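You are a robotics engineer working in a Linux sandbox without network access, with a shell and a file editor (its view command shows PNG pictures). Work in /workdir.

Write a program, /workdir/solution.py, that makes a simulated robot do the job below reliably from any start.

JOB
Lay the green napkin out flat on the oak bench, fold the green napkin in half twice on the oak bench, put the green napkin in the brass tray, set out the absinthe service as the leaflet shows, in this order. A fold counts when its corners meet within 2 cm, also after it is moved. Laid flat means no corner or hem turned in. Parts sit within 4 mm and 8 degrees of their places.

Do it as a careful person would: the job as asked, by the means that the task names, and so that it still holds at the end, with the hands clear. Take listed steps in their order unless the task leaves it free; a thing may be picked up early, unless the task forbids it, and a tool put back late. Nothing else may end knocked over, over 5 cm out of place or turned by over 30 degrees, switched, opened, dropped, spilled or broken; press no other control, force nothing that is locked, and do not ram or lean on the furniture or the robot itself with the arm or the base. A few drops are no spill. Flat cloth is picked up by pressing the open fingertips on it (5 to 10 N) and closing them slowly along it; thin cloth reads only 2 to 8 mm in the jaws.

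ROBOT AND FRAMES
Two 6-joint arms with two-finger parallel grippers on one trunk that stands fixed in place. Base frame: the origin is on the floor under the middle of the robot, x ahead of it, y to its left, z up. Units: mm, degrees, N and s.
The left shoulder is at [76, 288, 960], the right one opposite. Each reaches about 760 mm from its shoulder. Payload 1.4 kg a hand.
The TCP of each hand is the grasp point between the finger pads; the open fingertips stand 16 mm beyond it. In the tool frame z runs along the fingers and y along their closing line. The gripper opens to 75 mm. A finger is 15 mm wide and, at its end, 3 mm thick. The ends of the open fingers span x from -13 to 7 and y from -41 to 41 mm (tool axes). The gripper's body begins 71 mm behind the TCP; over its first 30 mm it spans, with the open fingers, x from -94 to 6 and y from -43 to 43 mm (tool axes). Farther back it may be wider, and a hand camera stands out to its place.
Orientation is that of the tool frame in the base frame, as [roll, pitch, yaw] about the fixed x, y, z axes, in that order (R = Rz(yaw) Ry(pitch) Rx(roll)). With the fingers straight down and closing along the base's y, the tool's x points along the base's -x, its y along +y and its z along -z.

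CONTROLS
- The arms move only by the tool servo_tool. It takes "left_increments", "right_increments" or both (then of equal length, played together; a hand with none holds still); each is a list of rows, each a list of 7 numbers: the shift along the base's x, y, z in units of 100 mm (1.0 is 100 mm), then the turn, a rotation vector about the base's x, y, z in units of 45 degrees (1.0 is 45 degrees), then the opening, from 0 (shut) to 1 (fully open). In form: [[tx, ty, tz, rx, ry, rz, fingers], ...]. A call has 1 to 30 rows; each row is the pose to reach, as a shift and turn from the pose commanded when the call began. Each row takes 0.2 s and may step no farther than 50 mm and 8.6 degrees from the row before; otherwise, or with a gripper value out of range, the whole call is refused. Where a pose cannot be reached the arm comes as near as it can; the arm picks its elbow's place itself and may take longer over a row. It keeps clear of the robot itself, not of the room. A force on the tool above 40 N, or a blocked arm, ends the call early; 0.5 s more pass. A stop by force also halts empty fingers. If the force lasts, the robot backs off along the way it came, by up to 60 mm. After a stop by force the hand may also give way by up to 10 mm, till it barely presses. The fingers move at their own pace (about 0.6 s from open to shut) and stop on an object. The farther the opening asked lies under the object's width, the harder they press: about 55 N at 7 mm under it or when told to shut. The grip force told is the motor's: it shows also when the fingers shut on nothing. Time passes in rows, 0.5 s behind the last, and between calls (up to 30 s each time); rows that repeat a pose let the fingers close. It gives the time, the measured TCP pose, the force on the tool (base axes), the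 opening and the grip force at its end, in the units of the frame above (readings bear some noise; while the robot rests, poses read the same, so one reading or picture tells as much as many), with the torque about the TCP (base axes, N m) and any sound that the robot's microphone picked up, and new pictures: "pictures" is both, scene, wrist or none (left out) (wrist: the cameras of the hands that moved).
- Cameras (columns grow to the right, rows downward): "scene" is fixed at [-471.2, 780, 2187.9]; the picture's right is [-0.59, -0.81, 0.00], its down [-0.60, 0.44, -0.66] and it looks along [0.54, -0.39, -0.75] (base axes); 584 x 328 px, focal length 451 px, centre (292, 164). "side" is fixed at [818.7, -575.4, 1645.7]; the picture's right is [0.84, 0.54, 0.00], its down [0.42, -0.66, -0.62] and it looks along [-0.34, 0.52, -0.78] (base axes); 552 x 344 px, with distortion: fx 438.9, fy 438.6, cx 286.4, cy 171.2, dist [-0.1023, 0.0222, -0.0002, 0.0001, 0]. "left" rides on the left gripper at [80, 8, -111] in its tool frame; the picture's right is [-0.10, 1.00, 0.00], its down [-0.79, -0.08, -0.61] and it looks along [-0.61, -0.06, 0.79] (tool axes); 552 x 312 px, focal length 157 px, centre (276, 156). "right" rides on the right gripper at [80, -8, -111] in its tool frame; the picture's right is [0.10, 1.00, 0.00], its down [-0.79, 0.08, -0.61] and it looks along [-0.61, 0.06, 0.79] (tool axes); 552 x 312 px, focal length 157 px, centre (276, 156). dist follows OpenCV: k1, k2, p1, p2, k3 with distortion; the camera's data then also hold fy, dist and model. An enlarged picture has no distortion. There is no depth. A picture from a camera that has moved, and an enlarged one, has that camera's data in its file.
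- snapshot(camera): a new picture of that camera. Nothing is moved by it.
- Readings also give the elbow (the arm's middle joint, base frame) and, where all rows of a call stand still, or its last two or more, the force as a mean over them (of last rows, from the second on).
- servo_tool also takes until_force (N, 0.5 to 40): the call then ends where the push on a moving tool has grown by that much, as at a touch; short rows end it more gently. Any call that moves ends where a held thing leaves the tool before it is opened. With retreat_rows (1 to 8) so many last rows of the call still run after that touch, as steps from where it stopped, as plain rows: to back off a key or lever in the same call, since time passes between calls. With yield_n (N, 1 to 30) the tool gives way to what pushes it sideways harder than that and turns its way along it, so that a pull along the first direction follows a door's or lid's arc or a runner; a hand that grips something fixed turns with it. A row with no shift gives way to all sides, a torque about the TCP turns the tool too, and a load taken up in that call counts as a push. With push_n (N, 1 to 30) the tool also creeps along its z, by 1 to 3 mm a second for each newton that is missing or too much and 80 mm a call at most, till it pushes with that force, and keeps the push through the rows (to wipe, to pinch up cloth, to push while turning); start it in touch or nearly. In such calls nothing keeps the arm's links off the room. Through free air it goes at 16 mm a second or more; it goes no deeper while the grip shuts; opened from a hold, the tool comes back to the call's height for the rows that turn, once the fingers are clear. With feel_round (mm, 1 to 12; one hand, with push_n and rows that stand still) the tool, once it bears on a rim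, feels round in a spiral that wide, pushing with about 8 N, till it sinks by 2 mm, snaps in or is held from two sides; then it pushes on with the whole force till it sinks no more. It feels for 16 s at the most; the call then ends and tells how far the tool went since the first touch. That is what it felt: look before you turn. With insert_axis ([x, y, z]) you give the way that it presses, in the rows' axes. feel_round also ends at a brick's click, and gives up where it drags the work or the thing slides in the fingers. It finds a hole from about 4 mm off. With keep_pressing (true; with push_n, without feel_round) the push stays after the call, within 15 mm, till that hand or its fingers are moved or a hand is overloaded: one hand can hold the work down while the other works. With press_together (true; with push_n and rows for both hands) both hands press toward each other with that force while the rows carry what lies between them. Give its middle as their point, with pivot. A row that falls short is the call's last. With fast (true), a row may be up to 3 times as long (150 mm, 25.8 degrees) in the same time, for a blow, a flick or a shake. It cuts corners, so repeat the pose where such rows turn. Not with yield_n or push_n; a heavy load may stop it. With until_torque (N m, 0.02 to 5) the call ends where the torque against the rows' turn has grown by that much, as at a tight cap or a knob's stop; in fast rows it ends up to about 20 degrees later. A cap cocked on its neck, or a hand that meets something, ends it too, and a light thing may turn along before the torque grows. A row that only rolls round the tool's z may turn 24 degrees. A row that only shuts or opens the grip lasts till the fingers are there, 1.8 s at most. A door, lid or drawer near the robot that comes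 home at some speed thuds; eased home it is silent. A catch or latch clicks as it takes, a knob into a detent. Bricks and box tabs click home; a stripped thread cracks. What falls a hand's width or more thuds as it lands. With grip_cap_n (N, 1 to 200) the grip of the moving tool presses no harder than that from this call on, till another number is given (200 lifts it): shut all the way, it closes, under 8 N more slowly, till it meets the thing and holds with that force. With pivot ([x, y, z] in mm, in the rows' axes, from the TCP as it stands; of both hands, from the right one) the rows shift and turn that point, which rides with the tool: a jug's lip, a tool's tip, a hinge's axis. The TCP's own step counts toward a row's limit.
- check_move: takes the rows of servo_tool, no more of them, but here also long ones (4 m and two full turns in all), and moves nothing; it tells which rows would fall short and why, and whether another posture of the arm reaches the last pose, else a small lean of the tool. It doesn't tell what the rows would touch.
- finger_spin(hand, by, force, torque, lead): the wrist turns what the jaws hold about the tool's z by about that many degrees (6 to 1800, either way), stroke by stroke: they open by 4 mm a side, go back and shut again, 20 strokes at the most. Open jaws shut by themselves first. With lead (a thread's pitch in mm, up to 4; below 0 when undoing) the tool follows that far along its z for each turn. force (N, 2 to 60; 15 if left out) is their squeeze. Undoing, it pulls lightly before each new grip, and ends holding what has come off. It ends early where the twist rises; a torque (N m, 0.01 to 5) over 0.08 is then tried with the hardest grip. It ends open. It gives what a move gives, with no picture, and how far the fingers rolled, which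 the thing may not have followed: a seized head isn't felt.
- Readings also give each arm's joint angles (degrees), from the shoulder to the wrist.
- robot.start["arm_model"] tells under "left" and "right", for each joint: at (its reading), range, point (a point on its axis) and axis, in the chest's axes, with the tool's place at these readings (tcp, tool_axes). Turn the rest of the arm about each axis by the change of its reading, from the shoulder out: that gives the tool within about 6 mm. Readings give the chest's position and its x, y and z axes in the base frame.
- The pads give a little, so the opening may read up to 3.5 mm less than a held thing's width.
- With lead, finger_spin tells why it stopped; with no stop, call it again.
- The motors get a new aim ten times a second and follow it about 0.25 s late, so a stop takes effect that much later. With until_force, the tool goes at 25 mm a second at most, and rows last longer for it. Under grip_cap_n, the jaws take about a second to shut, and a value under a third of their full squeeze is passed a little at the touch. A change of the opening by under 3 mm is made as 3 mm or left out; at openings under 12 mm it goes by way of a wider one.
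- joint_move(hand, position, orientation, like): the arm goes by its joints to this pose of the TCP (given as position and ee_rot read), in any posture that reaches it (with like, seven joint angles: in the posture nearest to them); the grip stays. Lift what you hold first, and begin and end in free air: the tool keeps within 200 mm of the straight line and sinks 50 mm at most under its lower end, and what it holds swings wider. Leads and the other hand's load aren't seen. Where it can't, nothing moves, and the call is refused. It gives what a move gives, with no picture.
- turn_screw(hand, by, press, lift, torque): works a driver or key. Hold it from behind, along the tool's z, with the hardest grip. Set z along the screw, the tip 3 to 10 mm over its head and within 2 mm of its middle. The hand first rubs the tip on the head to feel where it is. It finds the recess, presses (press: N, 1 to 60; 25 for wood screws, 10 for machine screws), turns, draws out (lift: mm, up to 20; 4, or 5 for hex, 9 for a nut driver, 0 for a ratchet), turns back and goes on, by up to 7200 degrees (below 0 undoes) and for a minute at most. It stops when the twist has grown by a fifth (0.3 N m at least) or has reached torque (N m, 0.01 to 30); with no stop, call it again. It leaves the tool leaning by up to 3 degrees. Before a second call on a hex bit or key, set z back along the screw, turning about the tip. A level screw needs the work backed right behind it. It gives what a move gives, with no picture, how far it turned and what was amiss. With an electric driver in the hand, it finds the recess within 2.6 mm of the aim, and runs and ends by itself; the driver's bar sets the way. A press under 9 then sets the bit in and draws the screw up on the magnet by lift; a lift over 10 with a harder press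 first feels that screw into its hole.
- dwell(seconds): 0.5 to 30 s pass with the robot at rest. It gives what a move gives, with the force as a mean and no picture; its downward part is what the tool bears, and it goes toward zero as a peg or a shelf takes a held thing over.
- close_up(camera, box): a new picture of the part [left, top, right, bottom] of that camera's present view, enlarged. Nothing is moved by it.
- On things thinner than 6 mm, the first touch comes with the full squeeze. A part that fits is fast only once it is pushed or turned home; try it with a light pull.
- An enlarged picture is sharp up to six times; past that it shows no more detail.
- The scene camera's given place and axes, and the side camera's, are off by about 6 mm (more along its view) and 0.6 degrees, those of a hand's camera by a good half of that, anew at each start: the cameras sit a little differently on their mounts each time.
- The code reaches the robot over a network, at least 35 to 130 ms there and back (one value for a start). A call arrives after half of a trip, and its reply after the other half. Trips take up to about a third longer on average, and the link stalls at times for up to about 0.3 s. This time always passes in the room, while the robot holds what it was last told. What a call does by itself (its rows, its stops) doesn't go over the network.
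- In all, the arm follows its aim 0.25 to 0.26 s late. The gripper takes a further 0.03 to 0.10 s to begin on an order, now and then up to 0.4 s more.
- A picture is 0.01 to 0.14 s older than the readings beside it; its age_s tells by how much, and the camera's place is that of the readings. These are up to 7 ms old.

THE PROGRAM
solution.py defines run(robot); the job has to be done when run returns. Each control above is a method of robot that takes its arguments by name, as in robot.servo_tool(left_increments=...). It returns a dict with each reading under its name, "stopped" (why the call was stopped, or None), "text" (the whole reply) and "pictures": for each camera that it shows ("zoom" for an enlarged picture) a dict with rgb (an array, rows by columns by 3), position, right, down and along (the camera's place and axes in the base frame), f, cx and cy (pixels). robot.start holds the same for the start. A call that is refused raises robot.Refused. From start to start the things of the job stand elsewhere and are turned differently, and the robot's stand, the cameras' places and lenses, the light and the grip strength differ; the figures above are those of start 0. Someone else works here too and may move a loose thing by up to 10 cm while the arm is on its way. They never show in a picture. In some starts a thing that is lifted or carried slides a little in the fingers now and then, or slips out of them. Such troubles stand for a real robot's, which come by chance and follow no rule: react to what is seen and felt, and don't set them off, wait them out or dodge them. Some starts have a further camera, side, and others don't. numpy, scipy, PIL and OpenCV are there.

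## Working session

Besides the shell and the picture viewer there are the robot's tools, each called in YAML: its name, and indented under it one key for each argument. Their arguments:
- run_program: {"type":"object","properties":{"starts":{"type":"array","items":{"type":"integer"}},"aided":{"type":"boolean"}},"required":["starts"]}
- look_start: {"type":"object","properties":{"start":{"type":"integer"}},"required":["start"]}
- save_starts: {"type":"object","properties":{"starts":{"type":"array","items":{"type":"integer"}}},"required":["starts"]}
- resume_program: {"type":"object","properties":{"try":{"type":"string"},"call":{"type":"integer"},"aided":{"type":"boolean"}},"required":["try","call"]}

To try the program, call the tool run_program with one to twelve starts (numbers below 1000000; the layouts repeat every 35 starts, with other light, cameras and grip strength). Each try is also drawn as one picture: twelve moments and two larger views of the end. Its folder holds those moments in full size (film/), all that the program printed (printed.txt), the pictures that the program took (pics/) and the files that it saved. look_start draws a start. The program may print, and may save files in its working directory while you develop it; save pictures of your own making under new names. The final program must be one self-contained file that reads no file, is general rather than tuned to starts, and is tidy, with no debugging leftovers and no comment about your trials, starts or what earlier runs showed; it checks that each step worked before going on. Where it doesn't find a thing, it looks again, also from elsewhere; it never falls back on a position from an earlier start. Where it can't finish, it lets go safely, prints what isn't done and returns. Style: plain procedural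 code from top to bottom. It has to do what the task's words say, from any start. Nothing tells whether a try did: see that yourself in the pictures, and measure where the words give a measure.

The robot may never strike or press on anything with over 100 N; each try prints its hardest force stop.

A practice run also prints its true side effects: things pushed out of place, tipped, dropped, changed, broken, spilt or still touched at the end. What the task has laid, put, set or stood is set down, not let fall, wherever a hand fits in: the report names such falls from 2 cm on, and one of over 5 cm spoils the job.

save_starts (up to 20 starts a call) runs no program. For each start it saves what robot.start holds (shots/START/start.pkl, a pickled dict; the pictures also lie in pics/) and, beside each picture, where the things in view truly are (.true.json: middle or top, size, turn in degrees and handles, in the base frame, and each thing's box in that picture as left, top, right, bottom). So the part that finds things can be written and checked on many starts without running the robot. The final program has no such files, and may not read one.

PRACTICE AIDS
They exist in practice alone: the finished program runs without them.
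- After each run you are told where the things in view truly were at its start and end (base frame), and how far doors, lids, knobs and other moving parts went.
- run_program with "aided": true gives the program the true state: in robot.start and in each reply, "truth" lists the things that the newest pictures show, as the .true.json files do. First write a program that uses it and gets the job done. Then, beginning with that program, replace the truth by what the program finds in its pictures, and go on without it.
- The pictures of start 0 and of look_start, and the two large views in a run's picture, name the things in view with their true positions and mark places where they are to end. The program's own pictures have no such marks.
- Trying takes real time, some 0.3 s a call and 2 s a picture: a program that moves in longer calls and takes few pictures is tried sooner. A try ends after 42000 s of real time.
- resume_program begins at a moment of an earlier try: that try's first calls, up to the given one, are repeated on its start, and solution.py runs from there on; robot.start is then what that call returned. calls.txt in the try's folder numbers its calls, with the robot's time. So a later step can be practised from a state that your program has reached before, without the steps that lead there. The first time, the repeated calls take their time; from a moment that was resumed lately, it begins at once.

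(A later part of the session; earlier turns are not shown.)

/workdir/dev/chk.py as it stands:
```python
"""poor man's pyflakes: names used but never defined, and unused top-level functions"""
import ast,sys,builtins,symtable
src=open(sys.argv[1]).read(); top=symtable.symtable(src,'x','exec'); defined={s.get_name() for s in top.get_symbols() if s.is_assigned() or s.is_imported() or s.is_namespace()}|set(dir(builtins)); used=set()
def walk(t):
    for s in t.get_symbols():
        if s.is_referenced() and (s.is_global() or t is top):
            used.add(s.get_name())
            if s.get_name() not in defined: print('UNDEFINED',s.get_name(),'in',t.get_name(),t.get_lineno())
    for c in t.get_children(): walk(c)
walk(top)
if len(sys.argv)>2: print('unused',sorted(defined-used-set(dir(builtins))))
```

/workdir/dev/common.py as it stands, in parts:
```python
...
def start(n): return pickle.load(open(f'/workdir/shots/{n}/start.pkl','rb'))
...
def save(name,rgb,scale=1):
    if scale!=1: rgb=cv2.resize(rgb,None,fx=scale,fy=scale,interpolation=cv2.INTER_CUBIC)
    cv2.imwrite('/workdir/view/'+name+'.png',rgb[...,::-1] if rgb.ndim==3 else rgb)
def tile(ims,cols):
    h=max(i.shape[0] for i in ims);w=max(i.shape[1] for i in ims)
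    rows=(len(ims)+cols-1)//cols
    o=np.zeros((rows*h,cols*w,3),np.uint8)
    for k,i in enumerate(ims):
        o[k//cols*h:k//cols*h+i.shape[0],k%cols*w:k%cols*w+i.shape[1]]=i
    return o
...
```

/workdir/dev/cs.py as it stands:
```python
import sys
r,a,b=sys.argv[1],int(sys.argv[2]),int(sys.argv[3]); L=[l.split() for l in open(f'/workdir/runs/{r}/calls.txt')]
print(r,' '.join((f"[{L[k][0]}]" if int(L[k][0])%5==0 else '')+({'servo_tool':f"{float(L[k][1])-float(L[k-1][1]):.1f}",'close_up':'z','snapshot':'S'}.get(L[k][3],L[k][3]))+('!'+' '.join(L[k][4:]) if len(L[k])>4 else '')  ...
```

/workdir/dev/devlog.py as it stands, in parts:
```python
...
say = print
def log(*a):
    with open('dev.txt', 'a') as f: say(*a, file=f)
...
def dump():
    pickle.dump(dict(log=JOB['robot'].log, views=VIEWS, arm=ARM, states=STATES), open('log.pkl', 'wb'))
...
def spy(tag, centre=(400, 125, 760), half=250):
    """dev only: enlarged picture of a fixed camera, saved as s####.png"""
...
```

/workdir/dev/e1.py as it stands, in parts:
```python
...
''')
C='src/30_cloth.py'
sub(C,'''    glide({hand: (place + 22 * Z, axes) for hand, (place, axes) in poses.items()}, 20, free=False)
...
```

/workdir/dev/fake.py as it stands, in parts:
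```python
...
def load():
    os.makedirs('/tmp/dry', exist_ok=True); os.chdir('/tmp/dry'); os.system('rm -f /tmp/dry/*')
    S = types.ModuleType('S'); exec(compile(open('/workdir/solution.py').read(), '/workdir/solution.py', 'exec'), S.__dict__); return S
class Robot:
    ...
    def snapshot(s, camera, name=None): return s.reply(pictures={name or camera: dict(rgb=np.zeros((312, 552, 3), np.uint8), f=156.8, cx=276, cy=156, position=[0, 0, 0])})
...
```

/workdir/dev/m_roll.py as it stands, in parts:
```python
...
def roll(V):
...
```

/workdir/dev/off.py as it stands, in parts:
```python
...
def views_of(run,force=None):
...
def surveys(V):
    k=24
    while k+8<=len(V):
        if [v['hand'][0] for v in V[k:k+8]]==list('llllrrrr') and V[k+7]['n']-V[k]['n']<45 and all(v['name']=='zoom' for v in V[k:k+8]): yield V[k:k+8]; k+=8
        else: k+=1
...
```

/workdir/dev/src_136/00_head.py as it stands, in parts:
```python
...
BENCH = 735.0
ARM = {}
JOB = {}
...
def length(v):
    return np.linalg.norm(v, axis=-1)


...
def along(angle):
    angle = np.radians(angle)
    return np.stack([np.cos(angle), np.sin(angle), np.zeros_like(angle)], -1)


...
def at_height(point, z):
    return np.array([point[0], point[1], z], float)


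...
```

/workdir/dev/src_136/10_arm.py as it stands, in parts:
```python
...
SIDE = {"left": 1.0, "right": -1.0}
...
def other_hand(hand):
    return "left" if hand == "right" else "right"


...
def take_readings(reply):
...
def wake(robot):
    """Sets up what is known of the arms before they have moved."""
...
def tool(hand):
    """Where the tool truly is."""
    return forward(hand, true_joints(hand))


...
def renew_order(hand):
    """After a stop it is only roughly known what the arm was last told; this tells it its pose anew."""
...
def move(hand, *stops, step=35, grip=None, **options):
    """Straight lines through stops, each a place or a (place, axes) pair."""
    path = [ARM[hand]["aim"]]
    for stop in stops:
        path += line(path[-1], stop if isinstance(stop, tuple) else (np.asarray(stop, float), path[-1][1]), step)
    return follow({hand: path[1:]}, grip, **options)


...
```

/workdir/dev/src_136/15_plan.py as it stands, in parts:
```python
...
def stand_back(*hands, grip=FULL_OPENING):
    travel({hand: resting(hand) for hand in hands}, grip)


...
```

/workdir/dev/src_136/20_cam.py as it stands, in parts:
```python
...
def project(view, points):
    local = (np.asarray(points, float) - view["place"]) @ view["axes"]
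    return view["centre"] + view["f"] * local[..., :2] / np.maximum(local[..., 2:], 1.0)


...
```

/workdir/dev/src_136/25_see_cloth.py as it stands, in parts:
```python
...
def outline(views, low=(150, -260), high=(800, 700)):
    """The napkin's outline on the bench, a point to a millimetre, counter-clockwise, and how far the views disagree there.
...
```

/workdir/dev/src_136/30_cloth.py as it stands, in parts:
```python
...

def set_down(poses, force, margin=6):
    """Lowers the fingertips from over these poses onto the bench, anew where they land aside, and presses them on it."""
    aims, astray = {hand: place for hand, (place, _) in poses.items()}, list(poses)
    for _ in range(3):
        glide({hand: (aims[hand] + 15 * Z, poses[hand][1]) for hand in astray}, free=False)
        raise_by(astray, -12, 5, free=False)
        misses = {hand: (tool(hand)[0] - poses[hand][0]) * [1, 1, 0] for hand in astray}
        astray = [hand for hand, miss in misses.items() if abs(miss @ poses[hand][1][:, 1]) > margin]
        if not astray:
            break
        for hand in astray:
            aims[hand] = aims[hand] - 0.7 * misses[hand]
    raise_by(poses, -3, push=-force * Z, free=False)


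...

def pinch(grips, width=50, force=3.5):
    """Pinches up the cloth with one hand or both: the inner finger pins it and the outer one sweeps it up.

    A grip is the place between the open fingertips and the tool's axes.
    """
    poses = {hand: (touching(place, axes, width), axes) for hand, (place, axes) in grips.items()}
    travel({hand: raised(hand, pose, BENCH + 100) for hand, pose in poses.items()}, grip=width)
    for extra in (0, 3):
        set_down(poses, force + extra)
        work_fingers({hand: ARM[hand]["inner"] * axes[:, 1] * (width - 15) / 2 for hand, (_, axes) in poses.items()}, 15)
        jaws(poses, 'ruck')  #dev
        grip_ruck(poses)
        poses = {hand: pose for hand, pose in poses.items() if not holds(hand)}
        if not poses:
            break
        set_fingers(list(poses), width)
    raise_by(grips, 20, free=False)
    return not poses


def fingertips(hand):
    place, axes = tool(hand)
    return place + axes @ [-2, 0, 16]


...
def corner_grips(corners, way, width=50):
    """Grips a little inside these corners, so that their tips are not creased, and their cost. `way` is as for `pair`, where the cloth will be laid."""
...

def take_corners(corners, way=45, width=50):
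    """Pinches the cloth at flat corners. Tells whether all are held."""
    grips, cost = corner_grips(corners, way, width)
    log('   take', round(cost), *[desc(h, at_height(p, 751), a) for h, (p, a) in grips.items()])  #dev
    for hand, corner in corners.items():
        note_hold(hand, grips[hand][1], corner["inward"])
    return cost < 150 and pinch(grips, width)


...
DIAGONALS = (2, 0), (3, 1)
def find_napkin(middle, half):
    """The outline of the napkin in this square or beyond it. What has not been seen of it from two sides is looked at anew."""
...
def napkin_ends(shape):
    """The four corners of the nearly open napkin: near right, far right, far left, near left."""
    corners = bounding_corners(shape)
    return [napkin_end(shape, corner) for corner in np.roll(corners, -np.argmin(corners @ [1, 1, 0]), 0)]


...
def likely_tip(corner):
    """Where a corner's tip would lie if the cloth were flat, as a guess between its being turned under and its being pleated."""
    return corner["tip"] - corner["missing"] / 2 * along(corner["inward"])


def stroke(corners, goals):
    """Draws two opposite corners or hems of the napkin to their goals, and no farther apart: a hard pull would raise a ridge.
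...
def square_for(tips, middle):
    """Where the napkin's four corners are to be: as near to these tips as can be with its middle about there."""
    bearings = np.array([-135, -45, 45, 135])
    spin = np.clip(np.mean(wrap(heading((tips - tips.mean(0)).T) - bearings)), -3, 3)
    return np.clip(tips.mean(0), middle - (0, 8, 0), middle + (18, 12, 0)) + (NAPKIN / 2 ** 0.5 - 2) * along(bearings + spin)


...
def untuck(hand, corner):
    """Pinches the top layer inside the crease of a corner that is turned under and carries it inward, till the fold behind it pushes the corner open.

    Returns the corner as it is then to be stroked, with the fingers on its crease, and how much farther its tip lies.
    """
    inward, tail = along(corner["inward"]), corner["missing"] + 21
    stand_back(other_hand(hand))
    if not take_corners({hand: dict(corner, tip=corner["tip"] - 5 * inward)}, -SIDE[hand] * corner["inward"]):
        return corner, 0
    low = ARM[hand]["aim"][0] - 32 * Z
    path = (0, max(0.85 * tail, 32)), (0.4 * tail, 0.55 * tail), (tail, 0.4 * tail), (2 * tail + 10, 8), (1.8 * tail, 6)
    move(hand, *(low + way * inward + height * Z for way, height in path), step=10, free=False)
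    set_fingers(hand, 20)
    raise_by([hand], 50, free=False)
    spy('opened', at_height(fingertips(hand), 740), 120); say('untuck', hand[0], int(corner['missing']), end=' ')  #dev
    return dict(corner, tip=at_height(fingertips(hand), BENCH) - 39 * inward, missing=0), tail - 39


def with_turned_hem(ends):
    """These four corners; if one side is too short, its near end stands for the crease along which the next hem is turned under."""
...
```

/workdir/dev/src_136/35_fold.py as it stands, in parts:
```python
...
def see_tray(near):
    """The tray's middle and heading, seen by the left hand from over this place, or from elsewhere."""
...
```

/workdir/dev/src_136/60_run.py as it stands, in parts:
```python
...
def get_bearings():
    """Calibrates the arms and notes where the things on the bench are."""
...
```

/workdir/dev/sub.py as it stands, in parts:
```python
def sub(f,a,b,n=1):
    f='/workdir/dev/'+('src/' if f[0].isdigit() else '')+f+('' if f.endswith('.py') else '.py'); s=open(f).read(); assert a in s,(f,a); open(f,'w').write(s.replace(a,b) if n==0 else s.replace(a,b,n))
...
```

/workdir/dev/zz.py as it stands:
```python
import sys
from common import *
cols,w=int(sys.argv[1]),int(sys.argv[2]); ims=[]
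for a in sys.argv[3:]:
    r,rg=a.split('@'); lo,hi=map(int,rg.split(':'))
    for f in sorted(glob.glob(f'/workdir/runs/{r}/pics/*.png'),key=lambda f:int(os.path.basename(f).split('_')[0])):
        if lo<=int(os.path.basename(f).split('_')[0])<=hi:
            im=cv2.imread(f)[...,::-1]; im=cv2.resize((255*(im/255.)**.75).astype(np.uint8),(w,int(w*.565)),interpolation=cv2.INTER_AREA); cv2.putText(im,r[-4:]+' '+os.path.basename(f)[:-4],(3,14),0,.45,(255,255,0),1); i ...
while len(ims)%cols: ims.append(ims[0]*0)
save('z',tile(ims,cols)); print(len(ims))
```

View /workdir/view/z.png

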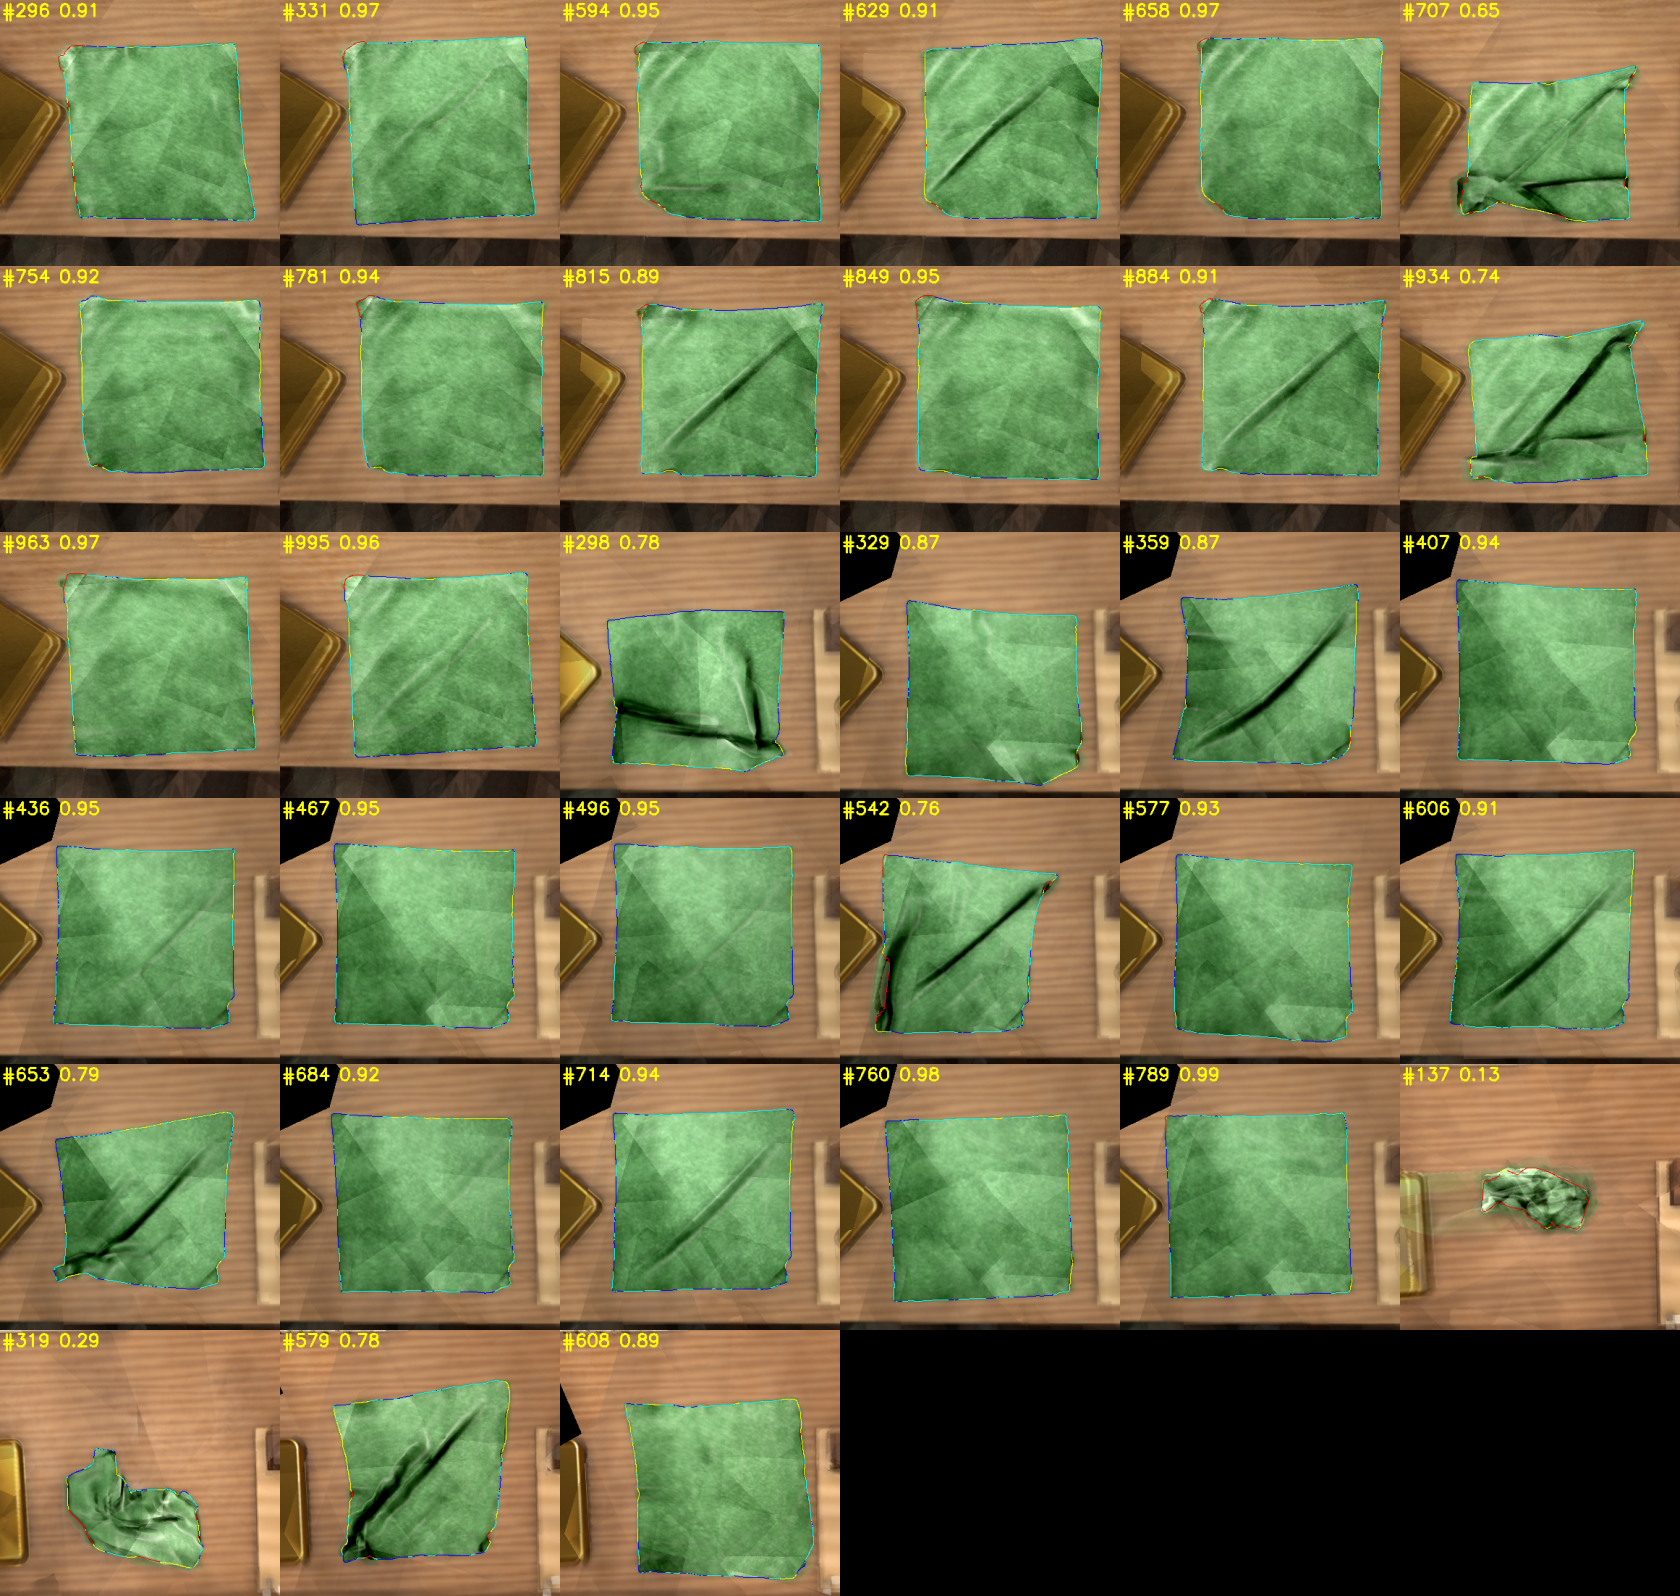

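```bash
cd /workdir/dev; cat > t_1110.py <<'E'
import os
os.environ['NP']='300'
from off import *
from common import save,tile
V=views_of('136_start1110'); ims=[]
for v in V:
    if v['n'] in (286,300,302,318,320,334,336,370,372,386,388,436,438,470,472,504,507,571,573):
        c=project(v,np.array([632,252,740.])); r=int(55*v['f']/length(v['place']-[632,252,740]))
        M=np.array([[130/r,0,130-c[0]*130/r],[0,130/r,130-c[1]*130/r]]); im=cv2.warpAffine(v['rgb'],M,(260,260),flags=cv2.INTER_CUBIC)
        k=im[...,1]>im[...,0]+15.; im=np.where(k[...,None],np.clip(im+2.5*(im[...,1:2]-np.median(im[k,1]))+30,0,255),im).astype(np.uint8) if k.any() else im
        cv2.putText(im,f"{v['n']} {v['place'].astype(int).tolist()}",(3,14),0,.45,(255,255,0),1); ims.append(im)
ims=ims[:18]
while len(ims)%6: ims.append(ims[0]*0)
save('y',tile(ims,6))
E
python3 t_1110.py & python3 zz.py 5 320 136_start1113@138:305; wait; python3 cs.py 136_start1113 108 275
```

```text
20
136_start1113 1.7 5.3 [110]3.9 z 3.8 z 5.0 [115]z 6.1 2.1 2.2 1.8 [120]2.8 1.8 1.7 6.2 1.4 [125]1.4 1.7 1.8 2.0 2.2 [130]1.6 2.0 3.5 1.8 2.4 [135]4.2 6.8 5.9 6.9 0.8 [140]z 6.7 z 4.6 z [145]3.9 z 3.2 z 5.9 [150]2.0 2.1 1.8 2.8 1.8 [155]1.7 2.0 1.4 1.4 1.7 [160]1.8 2.0 2.2 1.6 2.0 [165]3.6 1.7 2.4 4.2 6.7 [170]6.0 6.8 z 6.7 z [175]4.6 z 4.1 z 3.4 [180]z 5.9 2.0 2.2 1.7 [185]2.8 1.8 1.8 2.2 1.3 [190]1.4 2.0 1.8 4.7 2.5 [195]1.8 6.8 0.8 1.8 2.3 [200]3.8 z 4.2 z 3.8 [205]z 4.3 z 2.4 3.5 [210]1.8 z 2.4 3.2 4.4 [215]2.4 1.9 2.2 1.8 2.6 [220]1.8 1.7 1.9 1.4 1.4 [225]1.6 2.1 1.8 1.8 1.8 [230]2.2 1.4 2.0 3.5 1.8 [235]2.2 2.0 2.0 2.2 1.8 [240]2.5 2.0 1.8 1.8 1.8 [245]1.4 1.8 1.8 5.9 2.0 [250]7.4 5.4 2.1 2.2 6.1 [255]2.5 3.6 1.8 2.4 3.8 [260]4.2 z 4.0 z 4.4 [265]z 3.6 z 4.4 6.8 [270]1.3 z 6.6 3.8 z [275]3.6
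```

View /workdir/view/y.png

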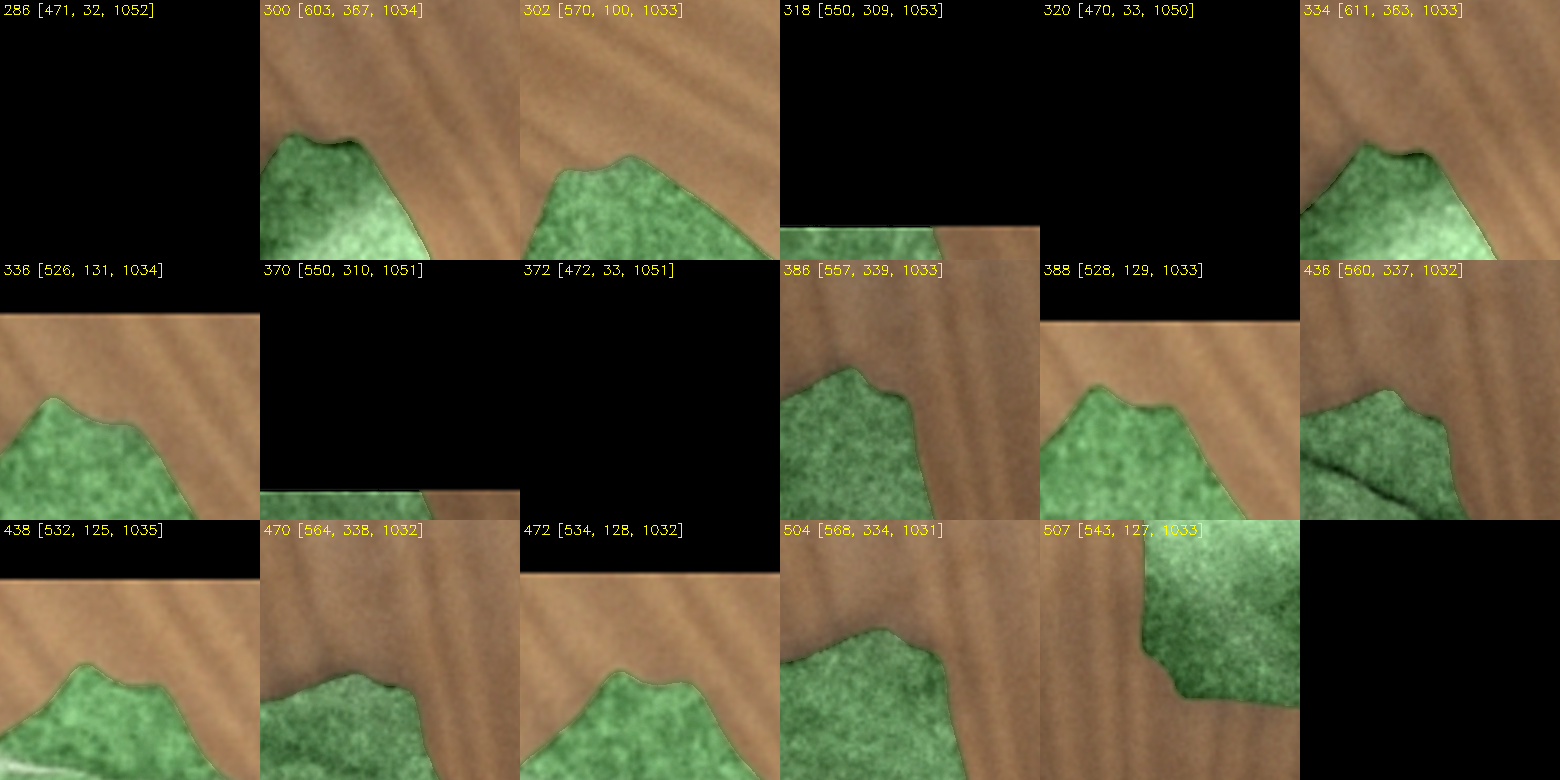

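View /workdir/view/z.png

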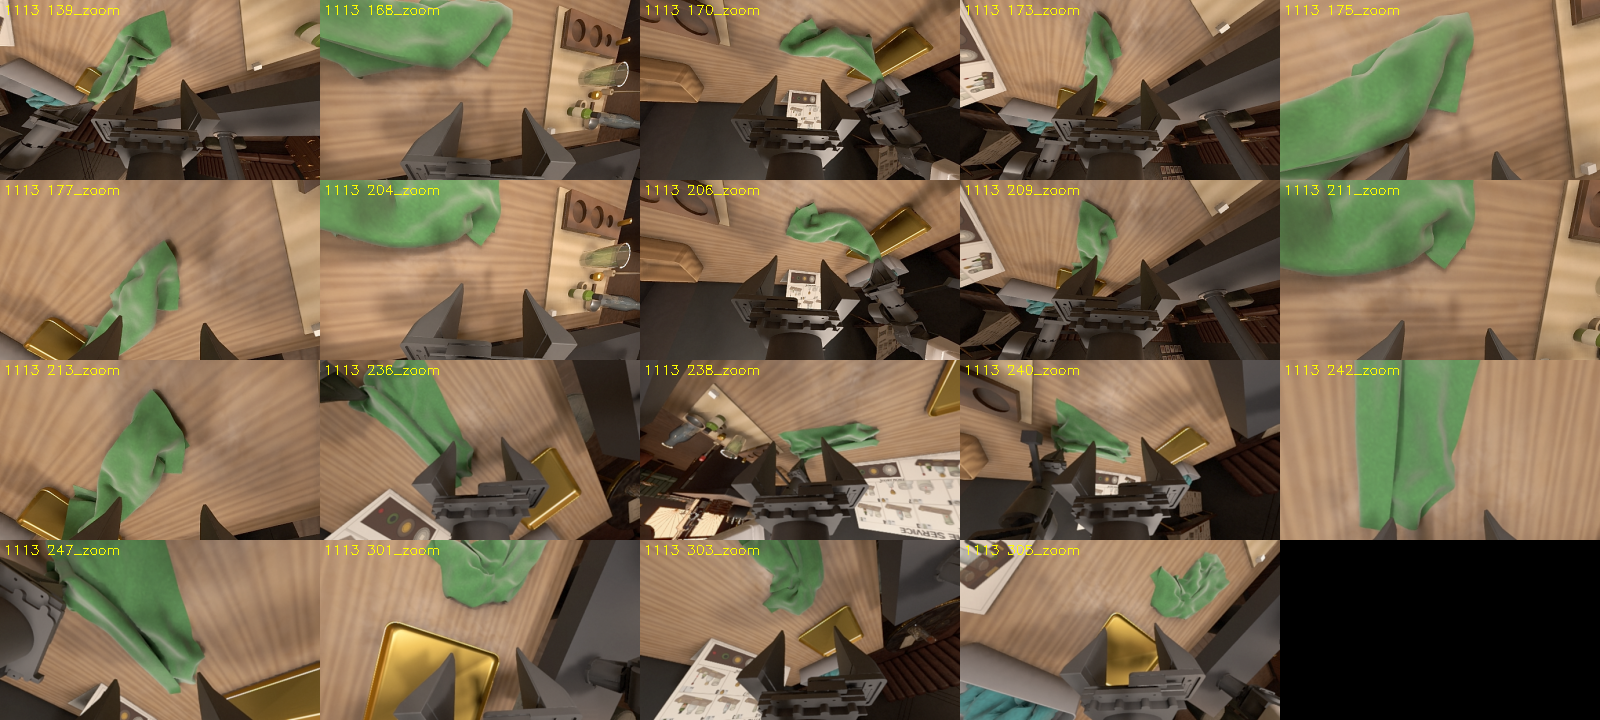

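```bash
cd /workdir/dev; python3 cs.py 136_start1110 268 384; cd ../runs; for d in 109_* 11[0-9]_* 12[0-7]_*; do [ -f $d/dev.txt ] || continue; python3 - $d <<'E'
import sys,re
d=sys.argv[1]; L=open(d+'/dev.txt').read().split('\n')
out=[]
for k,l in enumerate(L):
    if 'mark tucked' in l:
        b=[x for x in L[:k] if 'lacks' in x][-1:]; a=[x for x in L[k:] if 'lacks' in x][:1]; t=[x for x in L[k:k+4] if 'take' in x][:1]; f=[x for x in L[k:] if 'flat?' in x][:1]
        g=lambda s: re.sub(r'[ .]+',' ',''.join(re.findall(r'\[[^\]]*\]',s[0])[:3])).replace(', ',',') if s else ''
        print(d, g(b),'->',g(a), t[0].split()[1:3] if t else '', f[0].split()[1] if f else '')
E
done
```

```text
136_start1110 2.0 1.7 [270]2.2 4.2 3.9 z 3.5 [275]z 4.0 z 3.6 z [280]6.2 6.8 0.7 z 3.6 [285]z 3.6 z 3.8 z [290]5.6 5.2 z 2.8 z [295]2.5 4.4 2.0 2.1 1.8 [300]2.8 1.8 1.7 2.4 1.4 [305]1.3 1.8 1.7 4.0 1.6 [310]2.1 4.2 2.2 2.2 1.7 [315]4.4 2.0 1.8 1.7 2.2 [320]3.2 3.4 z 3.6 z [325]3.9 z 3.6 z 6.2 [330]6.8 0.8 z 3.6 z [335]3.6 z 3.7 z 5.4 [340]4.6 z 2.8 z 2.6 [345]4.2 1.9 2.2 2.0 2.7 [350]1.8 1.8 2.5 1.3 1.4 [355]1.7 1.8 4.0 1.5 2.2 [360]4.4 2.1 2.2 1.8 4.1 [365]2.0 1.8 2.1 3.2 3.4 [370]z 3.6 z 4.0 z [375]3.6 z 6.1 6.8 0.7 [380]z 3.6 z 3.6 z
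109_start422 [-1 5 ][1,1,0,1][0,0,9,0] -> [15 50 ][1,1,0,1][0,0,40,0] ['12', 'left'] 0.851
109_start422 [26 7 ][1,1,0,1][0,0,42,0] -> [181 9 ][1,1,0,1][0,0,0,0] ['9', 'left'] 0.752
109_start422 [1 3 ][1,1,0,1][0,0,12,0] -> [70 39 ][1,1,0,1][0,0,46,0] ['9', 'left'] 0.734
109_start422 [28 2 ][1,1,0,1][0,0,26,0] -> [10 18 ][1,1,1,1][0,0,0,0] ['6', 'left'] 0.949
126_start469 [ 8 10 ][1,1,0,1][0,0,23,0] -> [ 8 40 ][1,1,0,1][0,0,27,0] ['6', 'left'] 0.901
126_start469 [12 8 ][1,1,0,1][0,0,23,0] -> [ 0 23 ][1,1,1,1][0,0,0,0] ['10', 'left'] 0.951
126_start472 [43 3 ][1,1,0,1][0,0,54,0] -> [208 11 ][1,1,0,1][0,0,0,0] ['6', 'left'] 0.687
126_start473 [44 8 ][0,1,1,1][45,0,0,0] -> [144 95 ][0,1,1,1][0,0,0,0] ['0', 'right'] 0.671
126_start473 [53 9 ][0,1,1,1][35,0,0,0] -> [28 23 ][1,1,1,1][0,0,0,0] ['0', 'right'] 0.904
127_start467 [18 15 ][1,1,1,1][0,0,0,0] -> [52 1 ][1,1,1,1][0,0,0,0] ['0', 'left'] 0.871
```

```bash
cd /workdir/dev
cat sub.py; sed -n 80,140p devlog.py; cat mk.sh; python3 - <<'E'
from sub import *
f='30_cloth'
sub(f,'def pinch(grips, width=50, force=3.5):','def pinch(grips, width=50, force=3.5, margin=6):')
sub(f,'set_down(poses, force + extra)','set_down(poses, force + extra, margin)')
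sub(f,'def set_down(poses, force, margin=6):','def set_down(poses, force, margin):')
sub(f,'def take_corners(corners, way=45, width=50):','def take_corners(corners, way=45, margin=6):')
sub(f,'grips, cost = corner_grips(corners, way, width)','grips, cost = corner_grips(corners, way)')
sub(f,'return cost < 150 and pinch(grips, width)','return cost < 150 and pinch(grips, margin=margin)')
sub(f,'''    Returns the corner as it is then to be stroked, with the fingers on its crease, and how much farther its tip lies.
    """
    inward, tail = along(corner["inward"]), corner["missing"] + 21
    stand_back(other_hand(hand))
    if not take_corners({hand: dict(corner, tip=corner["tip"] - 5 * inward)}, -SIDE[hand] * corner["inward"]):
''','''    For that the flap has to reach in past the fingers, so a short one is pinched nearer to its crease.
    Returns the corner as it is then to be stroked, with the fingers on its crease, and how much farther its tip lies.
    """
    inward, inset, tail = along(corner["inward"]), min(15, 0.45 * corner["missing"]), max(45, corner["missing"] + 21)
    stand_back(other_hand(hand))
    if not take_corners({hand: dict(corner, tip=corner["tip"] + (inset - 20) * inward)}, -SIDE[hand] * corner["inward"], 0.4 * inset):
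''')
sub(f,'- 39 * inward, missing=0), tail - 39','- (inset + 24) * inward, missing=0), corner["missing"] - 18')
E
grep -n "set_down(\|take_corners(" src/*.py
```

```text
def sub(f,a,b,n=1):
    f='/workdir/dev/'+('src/' if f[0].isdigit() else '')+f+('' if f.endswith('.py') else '.py'); s=open(f).read(); assert a in s,(f,a); open(f,'w').write(s.replace(a,b) if n==0 else s.replace(a,b,n))
def fun(f,name,new):
    """replace a top-level function"""
    import re
    f='/workdir/dev/'+('src/' if f[0].isdigit() else '')+f+('' if f.endswith('.py') else '.py'); s=open(f).read(); m=re.search(r'^def '+name+r'\(.*?(?=\n\n\n|\n*\Z)',s,re.S|re.M); assert m,name
    open(f,'w').write(s[:m.start()]+new.strip('\n')+s[m.end():] if new else s[:m.start()]+s[m.end():].lstrip('\n'))
    """dev only: pops the next variant from a queue file"""
    import fcntl
    with open('/workdir/dev/queue.txt', 'r+') as f:
        fcntl.flock(f, fcntl.LOCK_EX); lines = f.read().strip().split('\n'); f.seek(0); f.truncate(); f.write('\n'.join(lines[1:]))
    print('VARIANT', lines[0], time.strftime('%H:%M:%S')); return eval('dict(' + lines[0] + ')')
def spread(t): return f"{cdist(t, t).max():.0f}/{cdist(t[:, :2], t[:, :2]).max():.0f}"
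def truth_posts():
    T = JOB['robot'].truth; posts = []
    for name, t in T.items():
        if 'foot_top_z' not in t or name in ('absinthe board',): continue
        c, (a, b), top = np.array(t['centre']), t['size'][:2], t['foot_top_z'][1]
        if t.get('tilt', 0) > 45 and name != 'carafe stopper': posts.append((c[0], c[1], max(t['size']) / 2 + 8, top))
        elif max(a, b) < 70: posts.append((c[0], c[1], max(a, b) / 2 + 5, top))
        elif name == 'walnut serving plank': posts += [(*(c + k * along(t['yaw']))[:2], 45, 790) for k in (-75, -25, 25, 75)]
        elif name != 'brass tray': posts += [(*(c + i * a / 2 * along(t['yaw']) + j * b / 2 * along(t['yaw'] + 90))[:2], 15, top) for i in np.linspace(-1, 1, 7) for j in np.linspace(-1, 1, 7) if max(abs(i), abs(j)) == 1]
    return posts
def hems(tag):
    t = nap(tag); log('   hems', length(t - fingertips('left')).round(), spread(t)); return t
FIXED = {'side': ([818.7, -575.4, 1645.7], [[0.84, 0.54, 0], [0.42, -0.66, -0.62], [-0.34, 0.52, -0.78]], 432, (286, 171)), 'scene': ([-471.2, 780, 2187.9], [[-0.59, -0.81, 0], [-0.60, 0.44, -0.66], [0.54, -0.39, -0.75]], 451, (292, 164))}
def spy(tag, centre=(400, 125, 760), half=250):
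    """dev only: enlarged picture of a fixed camera, saved as s####.png"""
    cam = 'side' if JOB.get('side') else 'scene'; c = JOB.get('fixed', {}).get(cam)
    p, R, f, m = (c['position'], [c['right'], c['down'], c['along']], c['f'], (c['cx'], c['cy'])) if c else FIXED[cam]
    l = np.array(R) @ (np.array(centre, float) - p); u = np.array(m) + f * l[:2] / l[2]; h = f * half / l[2] * np.array([1, .62])
    im = JOB['robot'].close_up(camera=cam, box=[*(np.clip(u, h + 1, [551, 327] - h) - h).tolist(), *(np.clip(u, h + 1, [551, 327] - h) + h).tolist()])['pictures']['zoom']['rgb']
    im = np.clip(255 * (im / 255.) ** 0.6, 0, 255).astype(np.uint8); cv2.putText(im, f"{JOB['robot'].n} {tag}", (3, 22), 0, .8, (255, 255, 0), 2); cv2.imwrite(f"s{JOB['robot'].n:04d}.png", im[..., ::-1])
    t = JOB['robot'].truth.get('green napkin')
    if t: log(tag, f"#{JOB['robot'].n}", np.array(t['own_corners']).astype(int).tolist(), t['lies_open'], t['top_z']); return np.array(t['own_corners'])
_restore = restore
def restore(robot, run, n):
    _restore(robot, run, n)
    if 'fixed' not in JOB: JOB['fixed'] = pickle.load(open(f'/workdir/runs/{run}/log.pkl', 'rb'))['log'][0][3]
_view_of2 = view_of
def view_of(hand, picture):
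    v = _view_of2(hand, picture)
    if JOB.get('keep'): cv2.imwrite(f'v{len(VIEWS) - 1:04d}.png', v['rgb'][..., ::-1])
    return v
def layers():
    JOB['keep'] = True; k = len(VIEWS); c = np.array([485, JOB['lane'] - 165, BENCH])
    inspect('left', square_round(c, 55), 1, 15, 260)
    for v in VIEWS[k:]: v['part'] = 'layers'; v['corners'] = JOB['robot'].truth['green napkin']['own_corners']
    JOB['keep'] = False
NAMES = {'board': 'absinthe board', 'plank': 'walnut serving plank', 'glass': 'reservoir glass', 'carafe': 'small carafe', 'miniature': 'absinthe miniature', 'bowl': 'dripper bowl', 'cube': 'absinthe sugar cube', 'stopper': 'carafe stopper', 'stirrer': 'stirrer'}
def off(n, p):
    t = JOB['robot'].truth.get(NAMES.get(n))
    if not t: return f"@{p[0].round().astype(int)} t{tilt_of(p):.0f}"
    return f"{(p[0] + p[1][:, 2] * (22.5 if n == 'plank' else extent(n)[1] / 2) - t['centre']).round(1)} t{tilt_of(p):.0f}/{t['tilt']}"
SK = [0]
def sketch(views, poses):
    for v in views:
        im = (255 * (v['rgb'] / 255.) ** .7).astype(np.uint8)
        for (n, pose), col in zip(poses.items(), ((0, 0, 255), (255, 0, 255))):
            p = pose[0] + contour(PARTS[n], (v['place'] - pose[0]) @ pose[1])[0] @ pose[1].T
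            for q in project(v, p[seen(v, p)]): cv2.circle(im, tuple(np.clip(q * 16, -9999, 99999).round().astype(int)), 12, col, -1, cv2.LINE_AA, 4)
        cv2.putText(im, f"{SK[0]} #{v.get('n')}", (3, 18), 0, .6, (255, 255, 0), 2); cv2.imwrite(f"k{SK[0]:03d}.jpg", im[..., ::-1]); SK[0] += 1
        for w in VIEWS:
            if w['n'] == v.get('n'): w['poses'] = poses; w['other'] = v['other']; w['truth'] = {k: JOB['robot'].truth.get(m) for k, m in NAMES.items()}
def true_miss(name):
    T = JOB['robot'].truth
    if NAMES[name] not in T: return ''
    t = T[NAMES[name]]; b = SEATS[name][0]; u = T[NAMES['plank' if b == 'socket' else b]]
#!/bin/bash
# dev build: src/*.py + devlog.py + main(robot) from stdin -> solution.py ; also lib.py for offline use
cd /workdir/dev; cat src/*.py | grep -v '#dev$' > lib.py; cat src/*.py devlog.py - > /workdir/solution.py; python3 -m py_compile /workdir/solution.py lib.py
python3 chk.py ../solution.py
grep -o '^def [a-z_]*' /workdir/solution.py | sort | uniq -d | grep -v -E ' (view_of|outline|restore|run)$'
src/30_cloth.py:32:def set_down(poses, force, margin):
src/30_cloth.py:89:        set_down(poses, force + extra, margin)
src/30_cloth.py:179:def take_corners(corners, way=45, margin=6):
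src/30_cloth.py:353:    if not take_corners({hand: corner}, way):
src/30_cloth.py:445:        take_corners({"left": dict(corner, tip=corner["tip"] + 50 * along(corner["inward"]))})
src/30_cloth.py:562:    if not take_corners({hand: dict(corner, tip=corner["tip"] + (inset - 20) * inward)}, -SIDE[hand] * corner["inward"], 0.4 * inset):
src/30_cloth.py:619:        if take_corners(corners, 90 - 45 * back) if corners else take_first_corner(shape, side, first) and take_second_corner():
src/35_fold.py:48:        set_down({hand: (touching(spots[hand], axes[hand], 50), axes[hand]) for hand in astray}, 4, 2.5)
src/35_fold.py:236:    set_down({"left": pose}, 4, 3)
```

save_starts:
  starts: [1110,1113]

```text
shots/1110: start.pkl, pics/000_scene.true.json, pics/000_right.true.json, pics/000_left.true.json, pics/000_side.true.json
shots/1113: start.pkl, pics/000_scene.true.json, pics/000_right.true.json, pics/000_left.true.json, pics/000_side.true.json
```

```bash
cd /workdir/dev; cat > m_res.py <<'E'
def adopt(robot, start):
    """dev only: takes up a final-build run in the middle"""
    import os
    class R: start = None
    R.start = pickle.load(open(f'/workdir/shots/{start}/start.pkl', 'rb'))
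    wake(R); JOB['robot'] = robot; take_readings(robot.start)
    for h, a in ARM.items(): a.update(order=a['motors'].copy(), way=np.zeros(6), grip=robot.start[h + '_opening'], unsure=True)
    for h, a in ARM.items(): renew_order(h); a['aim'] = tool(h)
    JOB['side'] = 'side' in R.start['pictures']; JOB['fixed'] = {c: {a: b for a, b in p.items() if a != 'rgb'} for c, p in R.start['pictures'].items()}; JOB['limit'] = 900
    f = f'/workdir/dev/adopt_{start}.pkl'
    if os.path.exists(f):
        arm, job = pickle.load(open(f, 'rb')); JOB.update(job)
        for h in SIDE: ARM[h].update({k: arm[h][k] for k in ('offset', 'mount_error', 'friction')}); ARM[h]['aim'] = tool(h)
    else:
        get_bearings(); JOB["lane"] = max(JOB["things"]["board"][0][1] + 373, JOB["things"]["plank"][0][1] + 355); stand_back(*SIDE)
        JOB["home"] = JOB["tray"] = see_tray(JOB["tray"][0])
        pickle.dump((ARM, {k: v for k, v in JOB.items() if k not in ('robot', 'reply')}), open(f, 'wb'))
def one_untuck(shape, middle, k=None):
    ends = with_turned_hem(napkin_ends(shape)); k = int(np.argmax([e['missing'] for e in ends]))
    say([round(float(e['missing'])) for e in ends], end=' ')
    if not ends[k]['missing']: return None
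    pair, goals = DIAGONALS[k % 2], square_for(np.array([likely_tip(end) for end in ends]), middle)
    ends[k], beyond = untuck("left" if k > 1 else "right", ends[k])
    goals[k] += beyond * along(ends[k]["inward"])
    stroke({hand: ends[j] for hand, j in zip(SIDE, pair)}, dict(zip(SIDE, goals[list(pair)])))
    t = spy('untucked', goals[k], 120); say(t.astype(int).tolist(), length(t - np.roll(t, 1, 0)).round())
    return find_napkin(middle, 210)
E
cat > m_tmp.py <<'E'
def main(robot):
    adopt(robot, 1110)
    middle = np.array([max(JOB["front"] + 215, 430), JOB["lane"], BENCH])
    t = spy('first', (620, 240, 740), 120); say(t.astype(int).tolist(), length(t - np.roll(t, 1, 0)).round())
    shape = find_napkin(middle, 210)
    shape = one_untuck(shape, middle)
    say([round(float(e['missing'])) for e in napkin_ends(shape)])
E
python3 - <<'E'
from sub import *
sub('30_cloth','''    move(hand, *(low + way * inward + height * Z for way, height in path), step=10, free=False)
''','''    log('   pinched at', fingertips(hand).round(), corner['tip'].round()); spy('pinched', at_height(fingertips(hand), 750), 70); JOB['robot'].snapshot(camera=hand)  #dev
    if JOB.get('slow'):  #dev
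        for way, height in path[:-1]: move(hand, low + way * inward + height * Z, step=10, free=False); log('   tips', fingertips(hand).round()); spy('carry', at_height(fingertips(hand), 750), 70); JOB['robot'].snapshot(camera=hand)  #dev
        path = path[-1:]  #dev
    move(hand, *(low + way * inward + height * Z for way, height in path), step=10, free=False)
''')
sub('m_tmp','adopt(robot, 1110)',"adopt(robot, 1110); JOB['slow'] = True")
E
cat m_res.py m_tmp.py | ./mk.sh; grep -n "def calibrate" -A32 src/20_cam.py | head -60
cat > t_gap.py <<'E'
import os
os.environ['NP']='560'
from off import *
out={}
for run in ('136_start1110','136_start1113','136_start1108','136_start1101'):
    V=views_of(run)
    for s in surveys(V):
        extra=[v for v in V if s[-1]['n']<v['n']<=s[-1]['n']+7 and v['name']=='zoom']
        out[run[-4:],s[-1]['n']]=outline(s+extra)
    del V
pickle.dump(out,open('shapes136.pkl','wb'))
E
nohup python3 t_gap.py > /tmp/gap.txt 2>&1 &
```

```text
255:def calibrate():
256-    """Looks round with both hands and finds how their true poses differ from the readings."""
257-    views = []
258-    for right, left in zip(CALIBRATION_POSES, np.roll(CALIBRATION_POSES, -6, axis=0)):
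259-        swing({"right": forward("right", right), "left": forward("left", left)}, grip=FULL_OPENING)
260-        views += [look(hand) for hand in SIDE]
261-    fit_calibration(views)
262-    for hand in SIDE:
263-        ARM[hand]["aim"] = tool(hand)
264-    return views
265-
266-
```

resume_program:
  try: "136_start1110"
  call: 294
  aided: true

```text
start 1110: the program ran to its end; ended at 904 s after 98 calls; force stops 0; side effects: none; picture: runs/138_start1110/film.png
truly, at the start (base frame, mm): green napkin middle [549.0, 54.0, 758.0], its own corners [[486.0, 65.0, 736.0], [538.0, -54.0, 736.0], [542.0, 59.0, 806.0], [560.0, 176.0, 736.0]], 18% lying open; oak bench top [637.0, 170.0, 735.0], turned -90.0 degrees; linen tray top [455.0, 392.0, 739.0], turned -119.0 degrees; walnut serving plank middle [566.0, -314.0, 766.0], turned -90.0 degrees; reservoir glass middle [453.0, -185.0, 789.0], turned 175.0 degrees; small carafe middle [431.0, -276.0, 800.0], turned -21.0 degrees; absinthe miniature middle [295.0, -312.0, 784.0], turned -25.0 degrees; dripper bowl middle [364.0, -171.0, 754.0], turned 72.0 degrees; absinthe sugar cube middle [382.0, -427.0, 752.0], turned -98.0 degrees; carafe stopper middle [292.0, -187.0, 759.0], turned 112.0 degrees; stirrer middle [421.0, -425.0, 803.0], turned -90.0 degrees; absinthe board middle [451.0, -313.0, 753.0], turned -90.0 degrees; brass tray middle [455.0, 392.0, 746.0], turned -119.0 degrees
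truly, at the end (base frame, mm): green napkin middle [457.0, 76.0, 736.0], its own corners [[257.0, 248.0, 736.0], [285.0, -123.0, 736.0], [654.0, -100.0, 736.0], [615.0, 259.0, 736.0]], 97% lying open; oak bench top [637.0, 170.0, 735.0], turned -90.0 degrees; linen tray top [456.0, 434.0, 739.0], turned -122.0 degrees; walnut serving plank middle [566.0, -314.0, 766.0], turned -90.0 degrees; reservoir glass middle [330.0, -250.0, 789.0], turned 175.0 degrees; small carafe middle [431.0, -276.0, 800.0], turned -21.0 degrees; absinthe miniature middle [295.0, -312.0, 784.0], turned -25.0 degrees; dripper bowl middle [452.0, -360.0, 756.0], turned 76.0 degrees; absinthe sugar cube middle [382.0, -427.0, 752.0], turned -98.0 degrees; carafe stopper middle [292.0, -187.0, 759.0], turned 112.0 degrees; stirrer middle [421.0, -425.0, 803.0], turned -90.0 degrees; brass tray middle [456.0, 434.0, 746.0], turned -122.0 degrees; absinthe leaflet middle [884.0, 317.0, 868.0], turned -87.0 degrees
[[257, 248, 736], [285, -123, 736], [654, -100, 736], [615, 259, 736]] [358. 372. 370. 361.]
ile "solution.py", line 2892, in run
    main(robot)
    ~~~~^^^^^^^
  File "solution.py", line 3025, in main
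    shape = find_napkin(middle, 210)
  File "solution.py", line 1254, in find_napkin
    raise Unfinished("the napkin is not to be seen")
<run_path>.Unfinished: the napkin is not to be seen
```

```bash
cd /workdir/dev; grep -n "def learn_bench" -A14 src/*.py | cut -d- -f3-; cat ../runs/138_start1110/dev.txt | head -30 | cut -c1-200; python3 - <<'E'
import pickle,numpy as np
np.set_printoptions(precision=2,suppress=True)
a,j=pickle.load(open('adopt_1110.pkl','rb')); print(j['bench'],j['front'],j['lane']); print({h:(a[h]['offset'],a[h]['mount_error']) for h in a}); print(pickle.load(open('../runs/136_start1110/cal.pkl','rb')))
E
cat /tmp/gap.txt; ls -la shapes136.pkl
```

```text
src/22_scene.py:21:def learn_bench(views):
    """Notes the tones in which each hand's camera shows the bench."""
    grid = level_grid((280, -150), (680, 350), 8, BENCH)
    JOB["bench"] = {hand: np.median(np.concatenate([tones(sample(view["rgb"], project(view, grid)))[seen(view, grid)]
                                                    for view in views if view["hand"] == hand]), axis=0) for hand in SIDE}


def find_rectangle(evidence, grid, size, yaws, band=12.0):
    """The middle and heading of the rectangle with the most evidence inside its edges and the least outside them, and its score up to 1."""
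    cell = grid[1, 0, 0] - grid[0, 0, 0]
    reach = cell * np.ceil((np.hypot(*size) / 2 + band) / cell)
    offsets = level_grid([-reach] * 2, [reach + cell / 2] * 2, cell, 0)
    best = -1, None, None
    for yaw in yaws:
        inside = (np.array(size) / 2 - abs(offsets @ along(np.array([yaw, yaw + 90])).T)).min(-1)
   renewed left [ 0.07  0.06  0.02 -0.02  0.    0.09]
   renewed right [-0.05 -0.05 -0.01  0.09  0.16  0.08]
stock glas [256.5 188.9 -34. ] t88/0 [0.28, 0.27, 0.24] cara [-41.5 501.3 -15.5] t87/0 [0.14, 0.14, 0.05] mini [206.  326.2 -32.6] t93/0 [0.05, 0.05, 0.03] bowl [-171.6  566.   -12.7] t0/0 [0.13, 0.13
   tray [455. 434. 757.] 56.5 0.53
first #57 [[257, 248, 736], [285, -123, 736], [654, -100, 736], [615, 259, 736]] 0.97 747.0
Traceback (most recent call last):
  File "solution.py", line 2892, in run
    main(robot)
    ~~~~^^^^^^^
  File "solution.py", line 3025, in main
    shape = find_napkin(middle, 210)
  File "solution.py", line 1254, in find_napkin
    raise Unfinished("the napkin is not to be seen")
<run_path>.Unfinished: the napkin is not to be seen

{'left': array([ 4.96,  0.39, -0.52]), 'right': array([ 5.  ,  0.29, -0.43])} 229.0 396.5363206445138
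{'left': (array([ 0.84, -0.41,  0.14,  0.05, -0.03, -3.06]), array([-0.46, -1.41,  0.55, -0.17, -0.3 ,  0.07])), 'right': (array([-1.6 , -0.4 ,  0.8 ,  2.02, -1.77,  1.43]), array([ 3.28,  1.66, -3.74, -0.24, -0.06, -0.01]))}
{'left': (array([ 0.81, -0.39,  0.08,  0.13, -0.07, -3.  ]), array([-0.41, -1.26,  0.48, -0.15, -0.27,  0.07])), 'right': (array([-1.58, -0.33,  0.53,  2.31, -1.73,  1.43]), array([ 3.25,  1.61, -3.1 , -0.27, -0.05, -0.  ]))}
-rw-r--r-- 1 agent agent 6244086 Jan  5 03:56 shapes136.pkl
```

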